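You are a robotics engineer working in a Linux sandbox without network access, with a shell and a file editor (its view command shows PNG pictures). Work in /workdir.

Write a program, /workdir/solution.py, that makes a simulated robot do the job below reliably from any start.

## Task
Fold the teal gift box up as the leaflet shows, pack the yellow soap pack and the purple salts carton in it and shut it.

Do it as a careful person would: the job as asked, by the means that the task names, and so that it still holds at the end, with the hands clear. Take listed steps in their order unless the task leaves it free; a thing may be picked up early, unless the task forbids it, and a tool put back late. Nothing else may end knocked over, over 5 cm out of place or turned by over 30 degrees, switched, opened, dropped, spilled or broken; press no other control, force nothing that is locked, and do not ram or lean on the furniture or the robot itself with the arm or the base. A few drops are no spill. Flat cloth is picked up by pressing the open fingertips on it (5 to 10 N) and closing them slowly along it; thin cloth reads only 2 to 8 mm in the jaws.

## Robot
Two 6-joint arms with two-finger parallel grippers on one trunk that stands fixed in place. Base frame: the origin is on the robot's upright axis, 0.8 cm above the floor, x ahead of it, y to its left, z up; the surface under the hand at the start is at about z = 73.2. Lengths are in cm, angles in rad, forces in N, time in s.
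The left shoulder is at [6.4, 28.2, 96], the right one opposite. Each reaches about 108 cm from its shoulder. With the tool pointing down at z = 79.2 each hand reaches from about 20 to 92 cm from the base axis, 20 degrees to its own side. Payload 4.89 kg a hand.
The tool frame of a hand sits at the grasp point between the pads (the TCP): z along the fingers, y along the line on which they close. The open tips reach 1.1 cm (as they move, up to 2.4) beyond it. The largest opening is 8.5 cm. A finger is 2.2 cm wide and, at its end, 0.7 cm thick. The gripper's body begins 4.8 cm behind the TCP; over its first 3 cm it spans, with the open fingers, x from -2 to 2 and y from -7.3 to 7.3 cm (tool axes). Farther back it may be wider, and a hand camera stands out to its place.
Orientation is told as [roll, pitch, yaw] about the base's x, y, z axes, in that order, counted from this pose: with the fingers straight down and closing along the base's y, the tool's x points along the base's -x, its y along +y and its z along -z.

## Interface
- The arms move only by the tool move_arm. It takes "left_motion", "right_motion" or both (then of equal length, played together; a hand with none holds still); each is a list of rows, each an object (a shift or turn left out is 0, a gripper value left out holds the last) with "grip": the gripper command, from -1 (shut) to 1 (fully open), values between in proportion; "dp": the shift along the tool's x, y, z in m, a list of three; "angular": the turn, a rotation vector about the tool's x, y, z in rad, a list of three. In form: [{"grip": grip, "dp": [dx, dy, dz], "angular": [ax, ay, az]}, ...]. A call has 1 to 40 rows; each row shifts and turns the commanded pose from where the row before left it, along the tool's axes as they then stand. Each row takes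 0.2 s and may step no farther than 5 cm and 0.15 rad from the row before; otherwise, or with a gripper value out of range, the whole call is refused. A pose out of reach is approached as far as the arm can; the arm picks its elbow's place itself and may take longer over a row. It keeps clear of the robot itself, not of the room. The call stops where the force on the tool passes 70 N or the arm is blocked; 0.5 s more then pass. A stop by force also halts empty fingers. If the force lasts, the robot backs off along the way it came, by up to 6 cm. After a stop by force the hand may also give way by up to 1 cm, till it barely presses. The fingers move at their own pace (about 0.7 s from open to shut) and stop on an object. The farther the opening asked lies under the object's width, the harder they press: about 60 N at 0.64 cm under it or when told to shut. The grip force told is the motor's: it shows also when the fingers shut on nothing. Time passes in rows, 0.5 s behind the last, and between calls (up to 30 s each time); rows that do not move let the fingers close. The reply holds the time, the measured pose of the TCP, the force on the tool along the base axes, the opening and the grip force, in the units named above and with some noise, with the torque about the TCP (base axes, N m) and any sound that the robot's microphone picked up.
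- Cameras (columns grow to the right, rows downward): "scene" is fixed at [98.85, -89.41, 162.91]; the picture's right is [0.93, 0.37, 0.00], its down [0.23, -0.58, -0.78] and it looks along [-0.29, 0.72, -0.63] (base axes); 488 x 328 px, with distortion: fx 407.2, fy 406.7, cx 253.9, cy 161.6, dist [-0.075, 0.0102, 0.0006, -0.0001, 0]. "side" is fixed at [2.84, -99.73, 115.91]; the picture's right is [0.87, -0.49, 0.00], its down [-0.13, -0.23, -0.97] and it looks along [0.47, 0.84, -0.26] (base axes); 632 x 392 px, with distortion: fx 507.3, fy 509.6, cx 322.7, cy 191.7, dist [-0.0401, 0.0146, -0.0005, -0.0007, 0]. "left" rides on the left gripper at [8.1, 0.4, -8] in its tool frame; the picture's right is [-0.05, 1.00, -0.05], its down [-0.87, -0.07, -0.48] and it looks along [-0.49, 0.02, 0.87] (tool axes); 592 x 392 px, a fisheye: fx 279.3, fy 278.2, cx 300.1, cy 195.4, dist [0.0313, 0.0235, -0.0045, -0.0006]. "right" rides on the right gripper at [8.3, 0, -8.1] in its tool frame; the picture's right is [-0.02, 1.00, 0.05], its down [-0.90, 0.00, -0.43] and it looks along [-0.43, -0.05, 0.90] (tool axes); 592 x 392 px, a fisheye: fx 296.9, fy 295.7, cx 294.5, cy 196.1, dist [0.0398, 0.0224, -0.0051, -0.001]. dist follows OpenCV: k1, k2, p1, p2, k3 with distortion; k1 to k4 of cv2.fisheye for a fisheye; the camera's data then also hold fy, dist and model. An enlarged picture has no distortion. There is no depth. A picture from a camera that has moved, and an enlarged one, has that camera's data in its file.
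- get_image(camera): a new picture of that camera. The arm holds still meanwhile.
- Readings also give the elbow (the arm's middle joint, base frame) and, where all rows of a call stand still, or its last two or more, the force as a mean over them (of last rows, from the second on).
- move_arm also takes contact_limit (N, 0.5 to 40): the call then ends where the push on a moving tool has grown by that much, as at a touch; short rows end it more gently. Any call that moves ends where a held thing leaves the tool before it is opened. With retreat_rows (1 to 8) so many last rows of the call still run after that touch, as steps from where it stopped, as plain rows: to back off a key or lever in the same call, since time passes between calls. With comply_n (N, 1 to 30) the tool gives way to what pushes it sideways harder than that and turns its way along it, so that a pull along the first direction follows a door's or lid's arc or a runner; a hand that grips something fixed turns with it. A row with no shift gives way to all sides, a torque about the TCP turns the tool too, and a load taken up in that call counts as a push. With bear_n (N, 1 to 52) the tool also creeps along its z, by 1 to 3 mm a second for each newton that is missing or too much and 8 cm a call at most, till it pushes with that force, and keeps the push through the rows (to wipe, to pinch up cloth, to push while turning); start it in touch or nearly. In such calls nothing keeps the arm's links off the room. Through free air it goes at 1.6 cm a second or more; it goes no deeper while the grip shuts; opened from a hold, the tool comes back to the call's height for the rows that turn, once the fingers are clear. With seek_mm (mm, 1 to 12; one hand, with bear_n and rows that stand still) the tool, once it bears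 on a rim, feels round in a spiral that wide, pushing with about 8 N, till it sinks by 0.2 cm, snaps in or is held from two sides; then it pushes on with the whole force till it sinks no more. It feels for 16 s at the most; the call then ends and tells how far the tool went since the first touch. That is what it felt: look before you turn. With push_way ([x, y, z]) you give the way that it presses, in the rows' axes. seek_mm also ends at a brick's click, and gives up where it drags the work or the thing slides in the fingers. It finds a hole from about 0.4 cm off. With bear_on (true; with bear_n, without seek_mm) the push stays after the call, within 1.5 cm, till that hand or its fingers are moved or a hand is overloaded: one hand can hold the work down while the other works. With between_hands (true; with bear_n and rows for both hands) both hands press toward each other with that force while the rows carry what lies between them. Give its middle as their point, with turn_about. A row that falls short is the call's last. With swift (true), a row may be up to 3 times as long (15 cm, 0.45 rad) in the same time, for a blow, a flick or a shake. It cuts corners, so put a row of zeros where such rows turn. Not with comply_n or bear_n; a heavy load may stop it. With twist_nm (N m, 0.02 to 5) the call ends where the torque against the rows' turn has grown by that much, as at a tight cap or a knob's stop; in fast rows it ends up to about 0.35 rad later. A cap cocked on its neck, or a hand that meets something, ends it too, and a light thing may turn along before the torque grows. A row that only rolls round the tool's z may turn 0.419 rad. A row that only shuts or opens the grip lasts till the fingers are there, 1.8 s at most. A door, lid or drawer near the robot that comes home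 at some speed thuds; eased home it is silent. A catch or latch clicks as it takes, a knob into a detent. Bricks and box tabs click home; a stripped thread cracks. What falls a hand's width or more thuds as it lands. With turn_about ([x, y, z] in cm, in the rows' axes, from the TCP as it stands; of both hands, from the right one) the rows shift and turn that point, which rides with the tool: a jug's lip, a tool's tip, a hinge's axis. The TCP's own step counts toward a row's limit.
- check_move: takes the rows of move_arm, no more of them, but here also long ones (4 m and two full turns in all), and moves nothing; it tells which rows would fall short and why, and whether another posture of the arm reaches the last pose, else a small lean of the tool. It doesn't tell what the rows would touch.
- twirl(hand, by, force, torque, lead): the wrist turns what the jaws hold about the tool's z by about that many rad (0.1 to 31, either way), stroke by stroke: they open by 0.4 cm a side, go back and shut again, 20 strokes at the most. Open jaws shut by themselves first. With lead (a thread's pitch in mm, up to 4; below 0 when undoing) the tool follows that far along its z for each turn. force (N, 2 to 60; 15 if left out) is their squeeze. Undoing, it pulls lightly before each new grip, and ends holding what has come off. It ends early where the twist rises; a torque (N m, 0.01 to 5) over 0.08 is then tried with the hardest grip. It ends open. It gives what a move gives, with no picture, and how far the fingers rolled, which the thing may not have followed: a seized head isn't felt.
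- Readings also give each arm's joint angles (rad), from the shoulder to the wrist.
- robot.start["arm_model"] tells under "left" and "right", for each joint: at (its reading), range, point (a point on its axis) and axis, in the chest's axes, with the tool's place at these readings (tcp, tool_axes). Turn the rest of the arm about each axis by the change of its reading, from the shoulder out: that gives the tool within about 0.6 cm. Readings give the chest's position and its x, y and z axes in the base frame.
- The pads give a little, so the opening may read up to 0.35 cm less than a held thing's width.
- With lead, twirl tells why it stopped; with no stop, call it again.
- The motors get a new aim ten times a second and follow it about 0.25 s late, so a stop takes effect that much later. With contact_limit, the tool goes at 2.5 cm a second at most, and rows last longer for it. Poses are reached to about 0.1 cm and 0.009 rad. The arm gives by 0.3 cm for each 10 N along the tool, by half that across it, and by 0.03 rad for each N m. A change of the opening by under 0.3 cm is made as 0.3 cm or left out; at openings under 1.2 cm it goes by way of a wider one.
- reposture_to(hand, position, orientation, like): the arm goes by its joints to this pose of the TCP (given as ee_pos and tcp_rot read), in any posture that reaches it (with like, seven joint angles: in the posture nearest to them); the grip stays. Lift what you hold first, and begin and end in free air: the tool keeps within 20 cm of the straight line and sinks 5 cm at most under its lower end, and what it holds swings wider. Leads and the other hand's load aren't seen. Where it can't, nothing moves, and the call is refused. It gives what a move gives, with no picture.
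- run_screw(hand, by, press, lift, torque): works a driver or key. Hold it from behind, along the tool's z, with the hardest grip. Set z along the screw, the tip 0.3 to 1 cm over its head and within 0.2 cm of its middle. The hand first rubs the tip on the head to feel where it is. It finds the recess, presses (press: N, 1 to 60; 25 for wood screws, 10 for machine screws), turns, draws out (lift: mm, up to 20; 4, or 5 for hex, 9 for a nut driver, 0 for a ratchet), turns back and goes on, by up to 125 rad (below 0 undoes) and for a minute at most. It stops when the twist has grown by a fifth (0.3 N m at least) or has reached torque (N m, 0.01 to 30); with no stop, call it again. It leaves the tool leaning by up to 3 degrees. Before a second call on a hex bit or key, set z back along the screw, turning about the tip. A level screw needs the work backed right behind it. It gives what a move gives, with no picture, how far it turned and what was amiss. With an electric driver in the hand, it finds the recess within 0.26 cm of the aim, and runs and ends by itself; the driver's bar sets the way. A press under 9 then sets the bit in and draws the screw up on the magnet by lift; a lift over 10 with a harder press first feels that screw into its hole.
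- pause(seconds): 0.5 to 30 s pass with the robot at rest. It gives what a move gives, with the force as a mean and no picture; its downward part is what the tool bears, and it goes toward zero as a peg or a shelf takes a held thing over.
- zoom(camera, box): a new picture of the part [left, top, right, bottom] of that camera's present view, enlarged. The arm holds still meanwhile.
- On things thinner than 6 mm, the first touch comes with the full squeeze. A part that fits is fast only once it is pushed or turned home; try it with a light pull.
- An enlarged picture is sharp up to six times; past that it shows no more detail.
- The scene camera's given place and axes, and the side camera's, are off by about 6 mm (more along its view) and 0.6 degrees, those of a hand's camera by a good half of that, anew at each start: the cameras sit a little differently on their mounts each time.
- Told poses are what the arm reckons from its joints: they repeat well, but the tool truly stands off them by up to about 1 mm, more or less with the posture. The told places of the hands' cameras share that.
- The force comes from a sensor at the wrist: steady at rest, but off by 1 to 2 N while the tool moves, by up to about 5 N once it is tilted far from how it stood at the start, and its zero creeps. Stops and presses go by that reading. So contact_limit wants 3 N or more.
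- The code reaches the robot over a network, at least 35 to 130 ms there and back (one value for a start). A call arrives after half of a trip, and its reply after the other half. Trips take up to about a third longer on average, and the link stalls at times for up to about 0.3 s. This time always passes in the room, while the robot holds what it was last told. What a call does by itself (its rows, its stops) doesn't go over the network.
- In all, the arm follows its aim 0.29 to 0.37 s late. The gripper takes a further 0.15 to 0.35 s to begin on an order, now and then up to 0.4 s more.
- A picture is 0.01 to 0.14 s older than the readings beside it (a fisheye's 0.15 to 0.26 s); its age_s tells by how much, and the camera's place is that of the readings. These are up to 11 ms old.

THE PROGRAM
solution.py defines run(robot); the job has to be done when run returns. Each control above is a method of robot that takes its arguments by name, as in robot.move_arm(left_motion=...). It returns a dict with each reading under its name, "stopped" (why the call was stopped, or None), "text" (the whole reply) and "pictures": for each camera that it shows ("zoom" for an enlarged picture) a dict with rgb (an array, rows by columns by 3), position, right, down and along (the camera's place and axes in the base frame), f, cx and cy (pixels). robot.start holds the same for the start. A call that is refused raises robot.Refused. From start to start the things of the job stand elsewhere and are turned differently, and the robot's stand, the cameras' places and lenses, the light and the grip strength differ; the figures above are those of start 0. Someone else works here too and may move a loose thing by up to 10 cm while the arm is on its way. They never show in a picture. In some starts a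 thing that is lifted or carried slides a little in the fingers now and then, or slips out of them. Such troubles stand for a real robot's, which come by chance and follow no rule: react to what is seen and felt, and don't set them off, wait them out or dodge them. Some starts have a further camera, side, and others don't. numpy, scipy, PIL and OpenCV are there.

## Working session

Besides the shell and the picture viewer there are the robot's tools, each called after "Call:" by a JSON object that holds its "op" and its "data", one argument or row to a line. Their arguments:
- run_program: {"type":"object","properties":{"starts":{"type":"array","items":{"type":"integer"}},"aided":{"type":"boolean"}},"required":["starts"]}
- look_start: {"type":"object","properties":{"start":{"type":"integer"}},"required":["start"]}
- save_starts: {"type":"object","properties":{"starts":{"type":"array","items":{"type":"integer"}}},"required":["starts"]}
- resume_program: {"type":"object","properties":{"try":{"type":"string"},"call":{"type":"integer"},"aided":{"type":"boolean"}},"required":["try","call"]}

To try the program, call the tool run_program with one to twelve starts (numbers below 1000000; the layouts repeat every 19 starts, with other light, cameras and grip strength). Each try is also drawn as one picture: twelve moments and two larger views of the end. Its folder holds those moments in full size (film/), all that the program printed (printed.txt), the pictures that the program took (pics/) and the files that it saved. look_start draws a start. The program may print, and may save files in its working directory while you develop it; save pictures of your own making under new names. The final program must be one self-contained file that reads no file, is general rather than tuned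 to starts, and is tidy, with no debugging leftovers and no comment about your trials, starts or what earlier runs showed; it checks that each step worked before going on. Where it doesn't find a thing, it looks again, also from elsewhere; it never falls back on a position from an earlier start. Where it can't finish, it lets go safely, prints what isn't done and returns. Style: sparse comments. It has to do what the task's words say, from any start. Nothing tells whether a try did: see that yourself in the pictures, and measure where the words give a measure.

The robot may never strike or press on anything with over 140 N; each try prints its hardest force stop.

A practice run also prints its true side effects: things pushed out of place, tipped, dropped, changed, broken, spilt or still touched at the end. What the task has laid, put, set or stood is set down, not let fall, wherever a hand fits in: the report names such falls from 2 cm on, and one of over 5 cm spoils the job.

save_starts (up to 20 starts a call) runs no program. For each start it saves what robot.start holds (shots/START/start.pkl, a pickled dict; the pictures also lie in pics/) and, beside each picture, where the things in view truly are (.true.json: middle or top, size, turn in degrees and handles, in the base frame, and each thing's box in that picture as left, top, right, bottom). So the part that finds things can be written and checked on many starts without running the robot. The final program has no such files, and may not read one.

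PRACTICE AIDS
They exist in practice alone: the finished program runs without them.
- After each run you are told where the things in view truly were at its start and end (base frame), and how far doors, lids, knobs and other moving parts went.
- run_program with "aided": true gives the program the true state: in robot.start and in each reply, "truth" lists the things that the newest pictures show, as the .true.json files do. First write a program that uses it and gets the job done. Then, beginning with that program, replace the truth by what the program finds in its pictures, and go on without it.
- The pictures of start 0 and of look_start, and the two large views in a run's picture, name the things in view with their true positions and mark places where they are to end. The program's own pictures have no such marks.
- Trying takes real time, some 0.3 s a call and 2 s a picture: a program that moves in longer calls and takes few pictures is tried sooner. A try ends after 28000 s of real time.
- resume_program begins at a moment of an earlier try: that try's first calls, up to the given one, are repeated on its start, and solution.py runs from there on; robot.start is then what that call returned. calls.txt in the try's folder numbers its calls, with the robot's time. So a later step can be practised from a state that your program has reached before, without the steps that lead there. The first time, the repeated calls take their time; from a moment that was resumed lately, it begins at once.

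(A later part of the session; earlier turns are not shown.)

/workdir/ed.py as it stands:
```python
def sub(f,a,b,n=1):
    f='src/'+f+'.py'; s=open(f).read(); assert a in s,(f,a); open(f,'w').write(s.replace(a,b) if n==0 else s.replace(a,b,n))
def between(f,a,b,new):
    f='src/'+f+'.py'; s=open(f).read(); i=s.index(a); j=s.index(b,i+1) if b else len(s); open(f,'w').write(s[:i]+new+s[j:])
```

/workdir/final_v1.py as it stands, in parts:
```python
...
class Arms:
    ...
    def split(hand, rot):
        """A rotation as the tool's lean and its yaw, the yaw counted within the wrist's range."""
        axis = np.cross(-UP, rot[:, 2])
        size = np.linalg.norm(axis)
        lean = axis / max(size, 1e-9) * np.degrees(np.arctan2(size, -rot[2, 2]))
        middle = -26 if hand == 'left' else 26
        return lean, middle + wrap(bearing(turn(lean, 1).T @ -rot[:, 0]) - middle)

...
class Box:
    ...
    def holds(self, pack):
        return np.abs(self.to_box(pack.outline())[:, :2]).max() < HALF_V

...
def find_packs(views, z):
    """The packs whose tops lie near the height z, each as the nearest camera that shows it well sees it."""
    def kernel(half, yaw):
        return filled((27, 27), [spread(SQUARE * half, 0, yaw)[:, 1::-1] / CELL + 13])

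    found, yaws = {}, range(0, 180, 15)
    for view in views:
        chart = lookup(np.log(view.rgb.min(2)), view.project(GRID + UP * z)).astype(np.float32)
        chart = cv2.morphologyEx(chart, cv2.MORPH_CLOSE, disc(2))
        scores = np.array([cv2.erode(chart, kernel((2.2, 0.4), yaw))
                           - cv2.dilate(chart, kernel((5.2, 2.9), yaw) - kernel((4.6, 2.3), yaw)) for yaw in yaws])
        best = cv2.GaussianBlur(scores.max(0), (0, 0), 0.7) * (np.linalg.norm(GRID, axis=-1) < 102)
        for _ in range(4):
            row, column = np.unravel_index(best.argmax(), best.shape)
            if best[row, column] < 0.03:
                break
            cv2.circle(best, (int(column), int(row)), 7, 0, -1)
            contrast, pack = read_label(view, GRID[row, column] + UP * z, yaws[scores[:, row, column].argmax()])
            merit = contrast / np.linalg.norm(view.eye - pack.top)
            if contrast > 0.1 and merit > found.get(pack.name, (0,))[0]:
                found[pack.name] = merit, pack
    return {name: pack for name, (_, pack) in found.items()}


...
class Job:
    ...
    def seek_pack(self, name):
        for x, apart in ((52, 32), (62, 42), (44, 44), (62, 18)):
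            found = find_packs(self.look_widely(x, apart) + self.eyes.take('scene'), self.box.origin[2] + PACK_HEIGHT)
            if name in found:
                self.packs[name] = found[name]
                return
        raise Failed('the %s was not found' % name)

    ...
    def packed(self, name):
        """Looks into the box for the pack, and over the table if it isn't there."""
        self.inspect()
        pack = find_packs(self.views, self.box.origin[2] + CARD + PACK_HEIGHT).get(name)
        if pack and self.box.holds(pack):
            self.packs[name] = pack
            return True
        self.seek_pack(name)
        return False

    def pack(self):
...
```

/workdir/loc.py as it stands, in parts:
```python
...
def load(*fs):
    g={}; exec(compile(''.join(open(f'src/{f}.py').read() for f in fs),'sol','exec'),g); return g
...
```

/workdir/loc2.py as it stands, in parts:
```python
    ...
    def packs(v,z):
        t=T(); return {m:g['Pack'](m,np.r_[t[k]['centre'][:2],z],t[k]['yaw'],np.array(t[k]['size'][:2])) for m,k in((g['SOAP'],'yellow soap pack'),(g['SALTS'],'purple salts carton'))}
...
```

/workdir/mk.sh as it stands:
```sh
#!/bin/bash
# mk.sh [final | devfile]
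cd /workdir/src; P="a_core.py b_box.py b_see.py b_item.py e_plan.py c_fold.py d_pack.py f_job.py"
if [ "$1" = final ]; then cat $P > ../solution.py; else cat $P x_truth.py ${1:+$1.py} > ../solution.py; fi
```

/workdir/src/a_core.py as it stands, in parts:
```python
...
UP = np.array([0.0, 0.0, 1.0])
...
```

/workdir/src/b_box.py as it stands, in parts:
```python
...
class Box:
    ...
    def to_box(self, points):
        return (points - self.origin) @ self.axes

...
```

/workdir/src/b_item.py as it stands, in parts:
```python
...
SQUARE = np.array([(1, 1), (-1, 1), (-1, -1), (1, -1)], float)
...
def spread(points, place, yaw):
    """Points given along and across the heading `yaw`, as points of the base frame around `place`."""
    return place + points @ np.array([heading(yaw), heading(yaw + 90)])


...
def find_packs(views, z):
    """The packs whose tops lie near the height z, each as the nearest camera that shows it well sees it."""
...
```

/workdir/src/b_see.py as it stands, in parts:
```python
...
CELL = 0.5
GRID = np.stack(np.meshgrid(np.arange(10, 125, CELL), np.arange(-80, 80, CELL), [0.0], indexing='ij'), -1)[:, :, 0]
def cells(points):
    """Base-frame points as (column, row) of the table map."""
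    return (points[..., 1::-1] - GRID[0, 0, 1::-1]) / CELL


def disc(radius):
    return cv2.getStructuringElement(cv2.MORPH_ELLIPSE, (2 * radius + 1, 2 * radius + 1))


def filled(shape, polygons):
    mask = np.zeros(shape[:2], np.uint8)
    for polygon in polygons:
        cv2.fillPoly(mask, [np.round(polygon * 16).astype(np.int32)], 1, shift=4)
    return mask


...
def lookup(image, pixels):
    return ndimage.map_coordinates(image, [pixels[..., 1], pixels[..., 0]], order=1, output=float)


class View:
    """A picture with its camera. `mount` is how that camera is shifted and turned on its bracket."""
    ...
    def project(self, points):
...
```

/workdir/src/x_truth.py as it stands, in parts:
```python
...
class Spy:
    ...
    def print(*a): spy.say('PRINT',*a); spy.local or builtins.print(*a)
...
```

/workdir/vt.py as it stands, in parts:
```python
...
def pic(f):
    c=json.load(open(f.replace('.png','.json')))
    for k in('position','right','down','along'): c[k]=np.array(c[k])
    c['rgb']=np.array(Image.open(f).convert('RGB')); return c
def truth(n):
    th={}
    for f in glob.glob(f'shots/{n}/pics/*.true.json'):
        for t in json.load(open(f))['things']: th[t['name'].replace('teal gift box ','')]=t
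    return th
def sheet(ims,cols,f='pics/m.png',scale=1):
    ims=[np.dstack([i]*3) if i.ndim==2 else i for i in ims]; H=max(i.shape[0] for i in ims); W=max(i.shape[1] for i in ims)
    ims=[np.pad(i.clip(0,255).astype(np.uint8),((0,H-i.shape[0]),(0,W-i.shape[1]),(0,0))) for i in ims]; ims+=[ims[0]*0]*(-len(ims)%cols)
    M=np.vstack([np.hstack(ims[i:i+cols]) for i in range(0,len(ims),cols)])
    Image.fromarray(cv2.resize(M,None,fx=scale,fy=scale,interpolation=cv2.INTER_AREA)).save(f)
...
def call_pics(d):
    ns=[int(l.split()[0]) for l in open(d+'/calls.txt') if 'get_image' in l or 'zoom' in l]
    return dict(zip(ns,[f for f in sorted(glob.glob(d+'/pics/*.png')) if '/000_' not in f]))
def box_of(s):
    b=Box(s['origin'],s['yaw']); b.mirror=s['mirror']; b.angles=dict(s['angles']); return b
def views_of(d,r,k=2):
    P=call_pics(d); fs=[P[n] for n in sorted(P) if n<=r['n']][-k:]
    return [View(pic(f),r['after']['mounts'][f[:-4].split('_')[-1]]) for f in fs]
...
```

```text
truly, parts that move: teal gift box lid flap turns from 90 (shut) to 0 (open) degrees: 0 at the start, 0 to 104.8 on the way, 85.9 at the end; teal gift box lid turns from 90 (shut) to 0 (open) degrees: 0 at the start, -0.3 to 94 on the way, 94 at the end; teal gift box right lid wing turns from 90 (shut) to 0 (open) degrees: 0 at the start, 0 to 162 on the way, 96.1 at the end; teal gift box left lid wing turns from 90 (shut) to 0 (open) degrees: 0 at the start, 0 to 161.1 on the way, 95.5 at the end; teal gift box back wall turns from 90 (shut) to 0 (open) degrees: -0 at the start, -1.2 to 90.5 on the way, 88.6 at the end; teal gift box right back ear turns from 90 (shut) to 0 (open) degrees: 0 at the start, -69.8 to 148.6 on the way, 89.5 at the end; teal gift box left front ear turns from 90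 (shut) to 0 (open) degrees: -0 at the start, -68.1 to 151.4 on the way, 89.6 at the end; teal gift box left back ear turns from 90 (shut) to 0 (open) degrees: 0 at the start, -68 to 150.1 on the way, 89.5 at the end
The box is folded, packed and shut.

start 111: the program ran to its end; ended at 764 s after 389 calls; force stops 0; side effects: none; picture: runs/060_start111/film.png
truly, at the start (base frame, cm): teal gift box middle [77.0, 4.2, 74.9], turned 45.0 degrees; yellow soap pack middle [65.2, -36.9, 75.8], turned -35.0 degrees; teal gift box inside top [76.9, 4.3, 75.1], turned 45.0 degrees; purple salts carton middle [70.3, 34.0, 75.7], turned 163.0 degrees; teal gift box right lid wing middle [68.8, 24.8, 74.9], turned to 0.0 degrees (shut 90.0, open 0.0); teal gift box lid flap middle [56.3, 25.1, 74.9], turned to 0.0 degrees (shut 90.0, open 0.0); teal gift box lid middle [62.8, 18.5, 74.9], turned to 0.0 degrees (shut 90.0, open 0.0); teal gift box right back ear middle [76.8, 18.4, 74.9], turned to 0.0 degrees (shut 90.0, open 0.0); teal gift box back wall middle [69.7, 11.5, 74.9], turned to -0.0 degrees (shut 90.0, open 0.0); teal gift box left lid wing middle [56.4, 12.5, 74.9], turned to 0.0 degrees (shut 90.0, open 0.0); towel middle [96.3, 43.1, 77.4], its own corners [[95.9, 33.9, 75.1], [102.4, 41.9, 75.1], [102.8, 53.7, 75.1], [90.2, 36.0, 78.1]], 20% lying open; teal gift box right side middle [84.0, 11.1, 74.9], turned to -0.0 degrees (shut 90.0, open 0.0); teal gift box left back ear middle [62.8, 4.5, 74.9], turned to 0.0 degrees (shut 90.0, open 0.0); teal gift box left side middle [70.0, -2.7, 74.9], turned to -0.0 degrees (shut 90.0, open 0.0); teal gift box left front ear middle [77.3, -10.0, 74.9], turned to -0.0 degrees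 (shut 90.0, open 0.0)
truly, at the end (base frame, cm): teal gift box middle [58.9, -8.9, 74.9], turned -2.0 degrees; yellow soap pack middle [58.8, -11.5, 76.1], turned -2.0 degrees; teal gift box inside top [58.9, -8.7, 75.1], turned -2.0 degrees; purple salts carton middle [59.0, -6.1, 76.0], turned 178.0 degrees; teal gift box wall top middle [58.7, -16.2, 80.3], turned to 87.2 degrees (shut 90.0, open 0.0); teal gift box left back ear middle [54.9, -1.4, 77.6], turned to 89.5 degrees (shut 90.0, open 0.0); teal gift box left front ear middle [54.5, -16.1, 77.6], turned to 89.6 degrees (shut 90.0, open 0.0); teal gift box back wall middle [59.1, -1.2, 77.6], turned to 88.9 degrees (shut 90.0, open 0.0); teal gift box front wall middle [58.7, -16.6, 77.6], turned to 89.5 degrees (shut 90.0, open 0.0); teal gift box inner wall middle [58.7, -15.9, 77.7], turned to 92.1 degrees (shut 90.0, open 0.0); teal gift box left lid wing middle [52.4, -8.3, 77.9], turned to 95.0 degrees (shut 90.0, open 0.0); teal gift box lid flap middle [58.7, -15.4, 77.4], turned to 86.2 degrees (shut 90.0, open 0.0); teal gift box left side middle [51.8, -8.7, 77.6], turned to 89.6 degrees (shut 90.0, open 0.0); teal gift box lid middle [58.9, -8.3, 79.9], turned to 93.8 degrees (shut 90.0, open 0.0); teal gift box right back ear middle [63.4, -1.7, 77.6], turned to 89.5 degrees (shut 90.0, open 0.0); teal gift box right front ear middle [62.9, -16.3, 77.6], turned to 89.6 degrees (shut 90.0, open 0.0)
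truly, parts that move: teal gift box right lid wing turns from 90 (shut) to 0 (open) degrees: 0 at the start, 0 to 161.4 on the way, 95.7 at the end; teal gift box lid flap turns from 90 (shut) to 0 (open) degrees: 0 at the start, 0 to 113.8 on the way, 86.2 at the end; teal gift box lid turns from 90 (shut) to 0 (open) degrees: 0 at the start, -0.5 to 93.8 on the way, 93.8 at the end; teal gift box right back ear turns from 90 (shut) to 0 (open) degrees: 0 at the start, -69.1 to 149.8 on the way, 89.5 at the end; teal gift box back wall turns from 90 (shut) to 0 (open) degrees: -0 at the start, -0.5 to 90.5 on the way, 88.9 at the end; teal gift box left lid wing turns from 90 (shut) to 0 (open) degrees: 0 at the start, 0 to 160.2 on the way, 95 at the end; teal gift box right side turns from 90 (shut) to 0 (open) degrees: -0 at the start, -0 to 158 on the way, 89.6 at the end; teal gift box left back ear turns from 90 (shut) to 0 (open) degrees: 0 at the start, -65.7 to 148.2 on the way, 89.5 at the end
set the salts carton aside: the salts carton is not squarely in the jaws
The box is folded, packed and shut.
```

```bash
cd /workdir; python3 - <<'E'
exec(open('vt.py').read())
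import glob
print(sorted(glob.glob('runs/060_start104/film/*'))[-4:])
ims=[]
for s in range(100,112):
    f=sorted(glob.glob(f'runs/060_start{s}/pics/*.png'))[-1]; im=np.array(Image.open(f).convert('RGB')); ims.append(im)
sheet(ims,4,scale=.42)
P=call_pics('runs/060_start104'); print([(n,f.split('/')[-1][:-4]) for n,f in P.items() if n>215])
E
sed -n '20,75p' runs/060_start111/calls.txt | cut -c1-100 | awk 'NR%8==1'
```

```text
['runs/060_start104/film/08_393s.png', 'runs/060_start104/film/09_496s.png', 'runs/060_start104/film/10_646s.png', 'runs/060_start104/film/11_706s.png']
[(222, '262_left'), (223, '263_right'), (230, '271_left'), (231, '272_right'), (235, '276_right'), (249, '291_right'), (253, '295_right'), (272, '315_left'), (273, '316_right'), (276, '319_left'), (277, '320_right'), (279, '322_scene'), (283, '326_right'), (289, '332_left'), (290, '333_right'), (293, '336_left'), (294, '337_right'), (296, '339_scene'), (300, '343_right'), (306, '349_left'), (307, '350_right'), (310, '353_left'), (311, '354_right'), (313, '356_scene'), (317, '360_right'), (323, '366_left'), (324, '367_right'), (327, '370_left'), (351, '396_left'), (352, '397_right')]
20 27.8 s move_arm
28 39.4 s move_arm
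36 50.1 s move_arm
44 58.6 s get_image
52 70.8 s move_arm
60 82.8 s move_arm
68 95.3 s move_arm
```

View /workdir/pics/m.png

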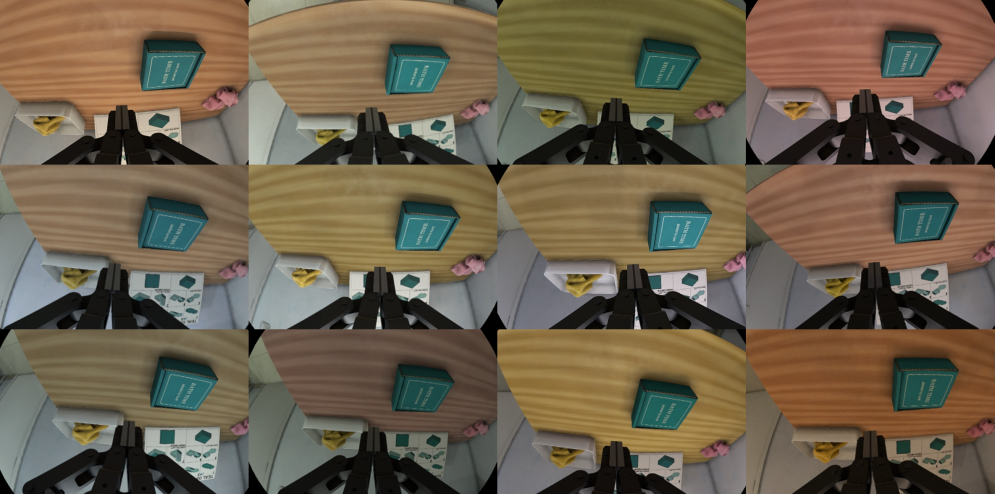

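```bash
cd /workdir && python3 - <<'E'
exec(open('vt.py').read())
d='runs/060_start104'; P=call_pics(d)
L=open(d+'/calls.txt').read().split('\n'); print([l for l in L if 'get_image' in l and 180<int(l.split()[0])<300].__len__())
ims=[]
for n,f in P.items():
    if 215<n<330:
        p=pic(f); v=View(p,np.zeros(6)); r=find_packs([v],75.8)
        print(n,f.split('_')[-1][:-4],p['position'].round(),{k[:5]:(q.top[:2].round(1).tolist(),round(q.yaw),q.size[0].round(1)) for k,q in r.items()})
E
```

```text
24
222 left [ 60.  15. 102.] {'soap ': ([59.3, -8.9], 0, np.float64(8.0))}
223 right [ 59. -10. 102.] {'soap ': ([59.3, -9.0], 0, np.float64(8.4)), 'salts': ([71.9, -39.5], 0, np.float64(10.4))}
230 left [ 60.  15. 102.] {'soap ': ([59.3, -11.4], 1, np.float64(8.0))}
231 right [ 59. -10. 102.] {'soap ': ([59.3, -11.6], 0, np.float64(8.4)), 'salts': ([71.9, -39.5], 0, np.float64(10.4))}
235 right [ 63. -38.  94.] {'salts': ([71.8, -38.6], 0, np.float64(10.4))}
249 right [ 63. -38.  85.] {}
253 right [ 51. -10.  92.] {}
272 left [ 60.  15. 102.] {}
273 right [ 59.  -9. 102.] {'salts': ([59.2, -6.1], 0, np.float64(10.4))}
276 left [ 46.  32. 109.] {'salts': ([59.1, -6.0], 0, np.float64(9.9))}
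277 right [ 45. -32. 109.] {}
279 scene [ 88. -57. 154.] {'salts': ([59.0, -4.9], 0, np.float64(10.3))}
283 right [51. -6. 94.] {'salts': ([59.5, -6.2], 0, np.float64(10.6)), 'soap ': ([59.6, -11.9], 0, np.float64(8.5))}
289 left [ 60.  15. 102.] {}
290 right [ 59. -10. 102.] {'salts': ([59.2, -6.1], 0, np.float64(10.4))}
293 left [ 46.  32. 109.] {'salts': ([59.1, -6.0], 0, np.float64(9.9))}
294 right [ 46. -32. 109.] {}
296 scene [ 88. -57. 154.] {'salts': ([59.0, -4.9], 0, np.float64(10.3))}
300 right [51. -6. 94.] {'salts': ([59.5, -6.3], 0, np.float64(10.6)), 'soap ': ([59.6, -11.9], 0, np.float64(8.5))}
306 left [ 60.  15. 102.] {}
307 right [ 59.  -9. 102.] {'salts': ([59.2, -6.1], 0, np.float64(10.4))}
310 left [ 46.  32. 109.] {'salts': ([59.1, -6.0], 0, np.float64(9.9))}
311 right [ 45. -32. 109.] {}
313 scene [ 88. -57. 154.] {'salts': ([59.0, -4.9], 0, np.float64(10.3))}
317 right [51. -6. 94.] {'salts': ([59.5, -6.2], 0, np.float64(10.6)), 'soap ': ([59.7, -11.9], 0, np.float64(8.5))}
323 left [ 60.  15. 102.] {'salts': ([59.2, -6.2], 0, np.float64(10.0))}
324 right [ 59. -10. 102.] {'salts': ([59.3, -6.1], 0, np.float64(10.4))}
327 left [ 47.  27. 101.] {}
```

```bash
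cd /workdir && python3 - <<'E'
exec(open('vt.py').read())
d='runs/060_start104'; P=call_pics(d)
orl=read_label
def read_label(v,t,y):
    c,p=orl(v,t,y); out.append((t[:2].tolist(),y,p.name[:4],round(float(c),2))); return c,p
for n in (272,273):
    for z in (75.9,76.1,76.3):
        out=[]; v=View(pic(P[n]),np.zeros(6)); r=find_packs([v],z); print(n,z,out)
sheet([pic(P[n])['rgb'][:300,100:500] for n in (272,273,283)],3,scale=.85)
E
```

```text
272 75.9 []
272 76.1 [([59.0, -6.0], 15, 'salt', 0.47)]
272 76.3 [([58.5, -6.0], 165, 'salt', 0.47)]
273 75.9 [([59.5, -6.0], 0, 'salt', 0.56)]
273 76.1 [([59.5, -6.0], 0, 'salt', 0.56)]
273 76.3 [([59.5, -6.0], 0, 'salt', 0.56)]
```

View /workdir/pics/m.png

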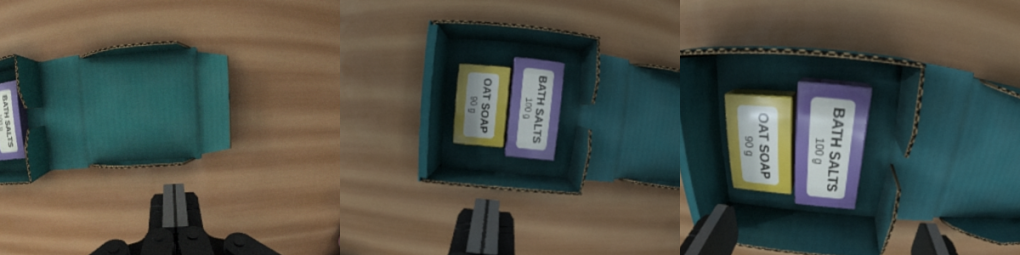

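```bash
cd /workdir && cat > t7.py <<'E'
exec(open('vt.py').read())
def kernel(half, yaw): return filled((27, 27), [spread(SQUARE * half, 0, yaw)[:, 1::-1] / CELL + 13])
def score(view,z,at):
    raw=lookup(np.log(view.rgb.min(2)), view.project(GRID + UP * z)).astype(np.float32)
    c,r=np.round(cells(np.array(at))).astype(int); raw=raw[r-22:r+23,c-22:c+23].copy()
    closed=cv2.morphologyEx(raw, cv2.MORPH_CLOSE, disc(2)); o=[]
    for ring in (closed,raw):
        s=np.array([cv2.erode(closed,kernel((2.2,0.4),y))-cv2.dilate(ring,kernel((5.2,2.9),y)-kernel((4.6,2.3),y)) for y in range(0,180,15)])
        o.append(cv2.GaussianBlur(s.max(0),(0,0),0.7)[19:26,19:26].max())
    return o
R=[]
for d in sorted(glob.glob('runs/04[56]_*')+glob.glob('runs/05[268]_*')):
    rec=[r for r in pickle.load(open(d+'/rec.pkl','rb')) if r['tag'].startswith('measure')]
    for r in rec[-3:]:
        b=box_of(r['after']); T={k[7:11]:np.array(r['truth'][k]['centre']) for k in('yellow soap pack','purple salts carton')}
        ins=[k for k in T if np.abs(b.to_box(T[k])[:2]).max()<6]
        if not ins: continue
        V=views_of(d,r); k=ins[-1]; R.append((k,*np.max([score(v,b.origin[2]+2.2,T[k]) for v in V],0)))
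for k in('soap','salt'):
    A=np.array([r[1:] for r in R if r[0]==k]); print(k,len(A),'old',np.sort(A[:,0])[:10],'new',np.sort(A[:,1])[:10])
E
python3 t7.py
```

```text
soap 86 old [0.55 0.58 0.58 0.64 0.66 0.69 0.69 0.75 0.75 0.76] new [0.55 0.58 0.58 0.64 0.66 0.69 0.69 0.75 0.75 0.76]
salt 46 old [0.04 0.06 0.11 0.11 0.11 0.12 0.12 0.14 0.14 0.14] new [0.21 0.38 0.39 0.43 0.45 0.45 0.45 0.45 0.46 0.47]
```

```bash
cd /workdir && python3 - <<'E'
exec(open('vt.py').read())
d='runs/060_start111'; P=call_pics(d)
for n,f in P.items():
    if 15<n<125:
        p=pic(f); v=View(p,np.zeros(6)); r=find_packs([v],76.7)
        print(n,f.split('_')[-1][:-4],p['position'].round(),{k[:5]:(q.top[:2].round(1).tolist(),round(q.yaw),float(q.size[0].round(1))) for k,q in r.items()})
E
```

```text
16 right [ 56.  -5. 106.] {}
19 right [ 59. -32.  94.] {'soap ': ([64.9, -37.3], 145, 8.2)}
33 right [ 59. -32.  85.] {'soap ': ([65.1, -37.2], 146, 8.4)}
41 left [ 45.  32. 110.] {'salts': ([70.2, 33.6], 163, 10.3)}
42 right [ 45. -32. 109.] {'soap ': ([65.5, -40.5], 0, 8.3)}
44 scene [ 12. -94. 156.] {'soap ': ([64.1, -40.2], -1, 8.2)}
47 left [63. 37. 95.] {'salts': ([69.9, 33.7], 162, 10.3)}
110 left [ 45.  32. 110.] {'salts': ([77.2, 34.3], 162, 10.3)}
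111 right [ 45. -32. 109.] {'soap ': ([65.5, -40.5], 0, 8.3)}
113 scene [ 12. -94. 156.] {'soap ': ([64.1, -40.2], -1, 8.3)}
116 left [70. 37. 95.] {'salts': ([76.8, 34.4], 162, 10.3)}
```

```bash
cd /workdir && python3 - <<'E'
from ed import *
sub('b_item','''        chart = cv2.morphologyEx(chart, cv2.MORPH_CLOSE, disc(2))
        scores = np.array([cv2.erode(chart, kernel((2.2, 0.4), yaw))''','''        unlettered = cv2.morphologyEx(chart, cv2.MORPH_CLOSE, disc(2))
        scores = np.array([cv2.erode(unlettered, kernel((2.2, 0.4), yaw))''')
sub('f_job','''            self.packs[name] = pack
            return True
        self.seek_pack(name)
        return False
''','''            self.packs[name] = pack
        else:
            self.seek_pack(name)
        return self.box.holds(self.packs[name])
''')
E
cat > t8.py <<'E'
exec(open('vt.py').read())
old={}; exec(open('final_v1.py').read(),old)
tot=diff=0
for d in sorted(glob.glob('runs/060_*'))[int(sys.argv[1])::2]:
    n=int(d.split('start')[1]); z=truth(n%19).get('teal gift box',truth(n%19+19).get('teal gift box'))['foot_top_z'][0]+2.0
    for f in sorted(glob.glob(d+'/pics/*.png')):
        if 'side' in f: continue
        v=View(pic(f),np.zeros(6)); a=old['find_packs']([v],z); b=find_packs([v],z); tot+=1
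        for k in {*a,*b}:
            if k not in a or k not in b or np.linalg.norm(a[k].top-b[k].top)>0.4:
                diff+=1; print(n,f.split('/')[-1][:-4],k[:4],*[q[k].top[:2].round(0) if k in q else None for q in(a,b)],end=' | ')
print('\n',tot,diff)
E
time (python3 t8.py 0 > /tmp/o0 & python3 t8.py 1 > /tmp/o1; wait); cat /tmp/o0 /tmp/o1 | cut -c1-3000
```

```text
100 336_right soap None [50. 15.] | 102 319_right soap None [55.  9.] | 102 319_right salt None [55.  4.] | 104 315_left soap None [ 59. -11.] | 104 315_left salt None [59. -6.] | 104 316_right soap None [ 59. -12.] | 104 320_right soap None [ 60. -11.] | 104 320_right salt None [60. -5.] | 104 322_scene soap None [ 59. -10.] | 104 332_left soap None [ 59. -11.] | 104 332_left salt None [59. -6.] | 104 333_right soap None [ 59. -12.] | 104 337_right soap None [ 60. -11.] | 104 337_right salt None [60. -5.] | 104 339_scene soap None [ 59. -10.] | 104 349_left soap None [ 59. -11.] | 104 350_right soap None [ 59. -12.] | 104 354_right soap None [ 60. -11.] | 104 354_right salt None [60. -6.] | 104 356_scene soap None [ 59. -10.] | 104 366_left soap None [ 59. -11.] | 104 366_left salt None [59. -6.] | 104 367_right soap None [ 59. -12.] | 106 336_left soap None [ 53. -18.] | 106 336_left salt None [ 53. -13.] | 106 341_left soap None [ 53. -18.] | 106 341_left salt None [ 53. -13.] | 108 316_left soap None [ 58. -12.] | 110 141_right soap [ 70. -40.] None | 110 313_left salt None [59. -6.] | 
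 355 30
101 077_left salt [ 82. -28.] None | 105 333_right salt None [51.  9.] | 107 314_right soap None [56. 13.] | 109 043_right soap None [ 71. -30.] | 109 316_left soap None [ 59. -11.] | 109 317_right soap None [ 59. -12.] | 111 409_left soap None [ 58. -13.] | 111 410_right soap None [ 59. -12.] | 
 336 8
real	2m27.205s
user	4m27.898s
sys	0m1.031s
```

```bash
cd /workdir && grep -n "unlettered" src/b_item.py && grep -n "return self.box.holds" src/f_job.py && ./mk.sh final && python3 lint.py && cp solution.py final_v2.py; ls runs | tail -1
```

```text
65:        unlettered = cv2.morphologyEx(chart, cv2.MORPH_CLOSE, disc(2))
66:        scores = np.array([cv2.erode(unlettered, kernel((2.2, 0.4), yaw))
291:        return self.box.holds(self.packs[name])
unused def run
unused local act 1263 {'attempt'}
unused local put_soap 1363 {'laid', 'attempt'}
unused local put_salts 1370 {'attempt'}
unused local act 1212 {'attempt'}
undefined set()
1423 lines; long: [] blank3 0 []
060_start111
```

Call:
{"op": "run_program", "data": {
  "starts": [112,113,114,115,116,117,118,119,120,123,125,130]
}}

```text
start 112: the program ran to its end; ended at 644 s after 299 calls; force stops 0; side effects: none; picture: runs/061_start112/film.png
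truly, at the start (base frame, cm): teal gift box middle [65.7, 1.5, 74.5], turned 0.0 degrees; yellow soap pack middle [55.1, 37.6, 75.3], turned -71.0 degrees; teal gift box inside top [65.7, 1.7, 74.7], turned 0.0 degrees; purple salts carton middle [57.9, -28.4, 75.3], turned -80.0 degrees; teal gift box left front ear middle [56.0, -8.8, 74.5], turned to -0.0 degrees (shut 90.0, open 0.0); teal gift box inner wall middle [65.9, -14.8, 74.5], turned to 0.0 degrees (shut 90.0, open 0.0); teal gift box wall top middle [65.8, -11.8, 74.5], turned to -0.0 degrees (shut 90.0, open 0.0); teal gift box front wall middle [65.8, -8.8, 74.5], turned to -0.0 degrees (shut 90.0, open 0.0); teal gift box left side middle [55.9, 1.4, 74.5], turned to -0.0 degrees (shut 90.0, open 0.0); teal gift box lid flap middle [65.6, 31.0, 74.5], turned to 0.0 degrees (shut 90.0, open 0.0); teal gift box right front ear middle [75.6, -8.7, 74.5], turned to -0.0 degrees (shut 90.0, open 0.0); teal gift box lid middle [65.6, 21.6, 74.5], turned to 0.0 degrees (shut 90.0, open 0.0); teal gift box left lid wing middle [56.9, 21.9, 74.5], turned to 0.0 degrees (shut 90.0, open 0.0); towel middle [72.5, 50.2, 77.0], its own corners [[73.8, 41.0, 74.7], [78.7, 50.2, 74.7], [76.8, 61.9, 74.7], [67.8, 42.1, 77.7]], 20% lying open; teal gift box right lid wing middle [74.3, 22.0, 74.5], turned to 0.0 degrees (shut 90.0, open 0.0); teal gift box left back ear middle [55.9, 11.7, 74.5], turned to 0.0 degrees (shut 90.0, open 0.0)
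truly, at the end (base frame, cm): teal gift box middle [51.0, -7.7, 74.5], turned -2.0 degrees; yellow soap pack middle [51.0, -10.1, 75.6], turned -2.0 degrees; teal gift box inside top [51.0, -7.6, 74.7], turned -2.0 degrees; purple salts carton middle [51.0, -4.6, 75.6], turned -2.0 degrees; teal gift box wall top middle [50.8, -15.1, 79.9], turned to 87.6 degrees (shut 90.0, open 0.0); teal gift box left back ear middle [47.0, -0.3, 77.2], turned to 89.5 degrees (shut 90.0, open 0.0); teal gift box left front ear middle [46.6, -14.9, 77.2], turned to 89.6 degrees (shut 90.0, open 0.0); teal gift box back wall middle [51.2, 0.0, 77.2], turned to 88.9 degrees (shut 90.0, open 0.0); teal gift box front wall middle [50.8, -15.4, 77.2], turned to 89.5 degrees (shut 90.0, open 0.0); teal gift box inner wall middle [50.8, -14.7, 77.3], turned to 91.6 degrees (shut 90.0, open 0.0); teal gift box left lid wing middle [44.5, -7.2, 77.5], turned to 95.2 degrees (shut 90.0, open 0.0); teal gift box lid flap middle [50.8, -14.3, 77.0], turned to 86.3 degrees (shut 90.0, open 0.0); teal gift box left side middle [43.8, -7.5, 77.2], turned to 89.6 degrees (shut 90.0, open 0.0); teal gift box lid middle [51.0, -7.1, 79.5], turned to 93.7 degrees (shut 90.0, open 0.0); teal gift box right back ear middle [55.4, -0.5, 77.2], turned to 89.5 degrees (shut 90.0, open 0.0); teal gift box right front ear middle [55.0, -15.2, 77.2], turned to 89.6 degrees (shut 90.0, open 0.0)
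truly, parts that move: teal gift box left front ear turns from 90 (shut) to 0 (open) degrees: -0 at the start, -63.2 to 152.3 on the way, 89.6 at the end; teal gift box inner wall turns from 90 (shut) to 0 (open) degrees: 0 at the start, 0 to 127.1 on the way, 91.6 at the end; teal gift box wall top turns from 90 (shut) to 0 (open) degrees: -0 at the start, -0 to 88.8 on the way, 87.6 at the end; teal gift box front wall turns from 90 (shut) to 0 (open) degrees: -0 at the start, -0 to 90.5 on the way, 89.5 at the end; teal gift box left side turns from 90 (shut) to 0 (open) degrees: -0 at the start, -0 to 156.2 on the way, 89.6 at the end; teal gift box lid flap turns from 90 (shut) to 0 (open) degrees: 0 at the start, 0 to 109.2 on the way, 86.3 at the end; teal gift box right front ear turns from 90 (shut) to 0 (open) degrees: -0 at the start, -72.5 to 149 on the way, 89.6 at the end; teal gift box lid turns from 90 (shut) to 0 (open) degrees: 0 at the start, -0.2 to 93.7 on the way, 93.7 at the end
The box is folded, packed and shut.

start 113: the program ran to its end; ended at 726 s after 366 calls; force stops 0; side effects: none; picture: runs/061_start113/film.png
truly, at the start (base frame, cm): teal gift box middle [49.8, 6.7, 74.4], turned 162.0 degrees; yellow soap pack middle [48.9, -29.3, 75.2], turned -82.0 degrees; teal gift box inside top [49.7, 6.6, 74.6], turned 162.0 degrees; purple salts carton middle [51.2, 44.6, 75.2], turned -91.0 degrees; teal gift box inner wall middle [54.7, 22.3, 74.4], turned to 0.0 degrees (shut 90.0, open 0.0); towel middle [71.1, 52.9, 76.9], its own corners [[72.2, 43.6, 74.6], [77.3, 52.7, 74.6], [75.6, 64.4, 74.6], [66.3, 44.8, 77.6]], 20% lying open; teal gift box wall top middle [53.8, 19.4, 74.4], turned to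 -0.0 degrees (shut 90.0, open 0.0); teal gift box left front ear middle [62.2, 13.6, 74.4], turned to -0.0 degrees (shut 90.0, open 0.0); teal gift box front wall middle [52.9, 16.6, 74.4], turned to -0.0 degrees (shut 90.0, open 0.0); teal gift box left lid wing middle [51.9, -15.4, 74.4], turned to 0.0 degrees (shut 90.0, open 0.0); teal gift box lid middle [43.7, -12.4, 74.4], turned to 0.0 degrees (shut 90.0, open 0.0); teal gift box lid flap middle [40.9, -21.3, 74.4], turned to 0.0 degrees (shut 90.0, open 0.0); teal gift box right front ear middle [43.5, 19.5, 74.4], turned to -0.0 degrees (shut 90.0, open 0.0); teal gift box left back ear middle [56.0, -6.0, 74.4], turned to 0.0 degrees (shut 90.0, open 0.0); teal gift box back wall middle [46.6, -3.1, 74.4], turned to -0.0 degrees (shut 90.0, open 0.0); teal gift box right lid wing middle [35.3, -10.1, 74.4], turned to 0.0 degrees (shut 90.0, open 0.0)
truly, at the end (base frame, cm): teal gift box middle [50.8, 15.0, 74.4], turned 179.0 degrees; yellow soap pack middle [51.0, 17.6, 75.5], turned -1.0 degrees; teal gift box inside top [50.7, 14.8, 74.6], turned 179.0 degrees; purple salts carton middle [50.6, 12.3, 75.5], turned 179.0 degrees; teal gift box wall top middle [50.8, 22.3, 79.8], turned to 87.6 degrees (shut 90.0, open 0.0); teal gift box right front ear middle [46.6, 22.3, 77.1], turned to 89.6 degrees (shut 90.0, open 0.0); teal gift box right back ear middle [46.4, 7.7, 77.1], turned to 89.5 degrees (shut 90.0, open 0.0); teal gift box front wall middle [50.8, 22.6, 77.1], turned to 89.5 degrees (shut 90.0, open 0.0); teal gift box back wall middle [50.7, 7.2, 77.1], turned to 87.8 degrees (shut 90.0, open 0.0); teal gift box inner wall middle [50.8, 21.9, 77.1], turned to 91.6 degrees (shut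 90.0, open 0.0); teal gift box lid flap middle [50.8, 21.5, 76.9], turned to 84.9 degrees (shut 90.0, open 0.0); teal gift box right lid wing middle [44.2, 14.6, 77.4], turned to 94.9 degrees (shut 90.0, open 0.0); teal gift box right side middle [43.6, 15.0, 77.1], turned to 89.7 degrees (shut 90.0, open 0.0); teal gift box lid middle [50.7, 14.2, 79.4], turned to 94.8 degrees (shut 90.0, open 0.0); teal gift box left front ear middle [55.1, 22.2, 77.1], turned to 89.6 degrees (shut 90.0, open 0.0); teal gift box left back ear middle [54.9, 7.6, 77.1], turned to 89.5 degrees (shut 90.0, open 0.0)
truly, parts that move: teal gift box inner wall turns from 90 (shut) to 0 (open) degrees: 0 at the start, 0 to 127.9 on the way, 91.6 at the end; teal gift box wall top turns from 90 (shut) to 0 (open) degrees: -0 at the start, -0 to 89.1 on the way, 87.6 at the end; teal gift box left front ear turns from 90 (shut) to 0 (open) degrees: -0 at the start, -71.2 to 150.5 on the way, 89.6 at the end; teal gift box front wall turns from 90 (shut) to 0 (open) degrees: -0 at the start, -0 to 90.5 on the way, 89.5 at the end; teal gift box left lid wing turns from 90 (shut) to 0 (open) degrees: 0 at the start, 0 to 161.3 on the way, 95.6 at the end; teal gift box lid turns from 90 (shut) to 0 (open) degrees: 0 at the start, -0.3 to 94.8 on the way, 94.8 at the end; teal gift box lid flap turns from 90 (shut) to 0 (open) degrees: 0 at the start, 0 to 113.3 on the way, 84.9 at the end; teal gift box right front ear turns from 90 (shut) to 0 (open) degrees: -0 at the start, -68.4 to 150.5 on the way, 89.6 at the end
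set the salts carton aside: the salts carton is not squarely in the jaws
The box is folded, packed and shut.

start 114: the program ran to its end; ended at 613 s after 274 calls; force stops 0; side effects: none; picture: runs/061_start114/film.png
truly, at the start (base frame, cm): teal gift box middle [67.9, 8.7, 73.4], turned 107.0 degrees; yellow soap pack middle [70.0, -27.0, 74.2], turned -119.0 degrees; teal gift box inside top [67.7, 8.7, 73.5], turned 107.0 degrees; purple salts carton middle [58.9, 42.6, 74.2], turned -157.0 degrees; teal gift box left back ear middle [61.0, -3.7, 73.4], turned to 0.0 degrees (shut 90.0, open 0.0); teal gift box left lid wing middle [51.0, -5.7, 73.4], turned to 0.0 degrees (shut 90.0, open 0.0); teal gift box left side middle [70.8, -0.6, 73.4], turned to -0.0 degrees (shut 90.0, open 0.0); teal gift box right side middle [64.9, 18.1, 73.4], turned to -0.0 degrees (shut 90.0, open 0.0); teal gift box right front ear middle [74.7, 21.2, 73.4], turned to -0.0 degrees (shut 90.0, open 0.0); teal gift box right back ear middle [55.2, 15.0, 73.4], turned to 0.0 degrees (shut 90.0, open 0.0); teal gift box back wall middle [58.0, 5.7, 73.4], turned to -0.0 degrees (shut 90.0, open 0.0); teal gift box lid middle [48.7, 2.7, 73.4], turned to 0.0 degrees (shut 90.0, open 0.0); towel middle [84.0, 55.2, 75.8], its own corners [[85.1, 45.9, 73.5], [90.2, 55.0, 73.5], [88.6, 66.7, 73.5], [79.1, 47.1, 76.5]], 20% lying open; teal gift box left front ear middle [80.6, 2.5, 73.4], turned to -0.0 degrees (shut 90.0, open 0.0); teal gift box lid flap middle [39.8, -0.1, 73.4], turned to 0.0 degrees (shut 90.0, open 0.0); teal gift box right lid wing middle [45.7, 11.0, 73.4], turned to 0.0 degrees (shut 90.0, open 0.0)
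truly, at the end (base frame, cm): teal gift box middle [56.5, 9.8, 73.4], turned 179.0 degrees; yellow soap pack middle [57.0, 12.2, 74.5], turned 179.0 degrees; teal gift box inside top [56.5, 9.7, 73.5], turned 179.0 degrees; purple salts carton middle [56.4, 6.5, 74.5], turned 179.0 degrees; teal gift box wall top middle [56.6, 17.2, 78.7], turned to 87.6 degrees (shut 90.0, open 0.0); teal gift box right back ear middle [52.2, 2.6, 76.0], turned to 89.5 degrees (shut 90.0, open 0.0); teal gift box right front ear middle [52.4, 17.2, 76.0], turned to 89.6 degrees (shut 90.0, open 0.0); teal gift box back wall middle [56.4, 2.1, 76.0], turned to 87.8 degrees (shut 90.0, open 0.0); teal gift box front wall middle [56.6, 17.5, 76.0], turned to 89.5 degrees (shut 90.0, open 0.0); teal gift box inner wall middle [56.6, 16.8, 76.1], turned to 91.6 degrees (shut 90.0, open 0.0); teal gift box right lid wing middle [50.0, 9.5, 76.3], turned to 95.2 degrees (shut 90.0, open 0.0); teal gift box lid flap middle [56.6, 16.4, 75.8], turned to 85.0 degrees (shut 90.0, open 0.0); teal gift box right side middle [49.3, 9.9, 76.0], turned to 89.7 degrees (shut 90.0, open 0.0); teal gift box lid middle [56.5, 9.1, 78.3], turned to 94.8 degrees (shut 90.0, open 0.0); teal gift box left back ear middle [60.6, 2.4, 76.0], turned to 89.5 degrees (shut 90.0, open 0.0); teal gift box left front ear middle [60.8, 17.1, 76.0], turned to 89.6 degrees (shut 90.0, open 0.0)
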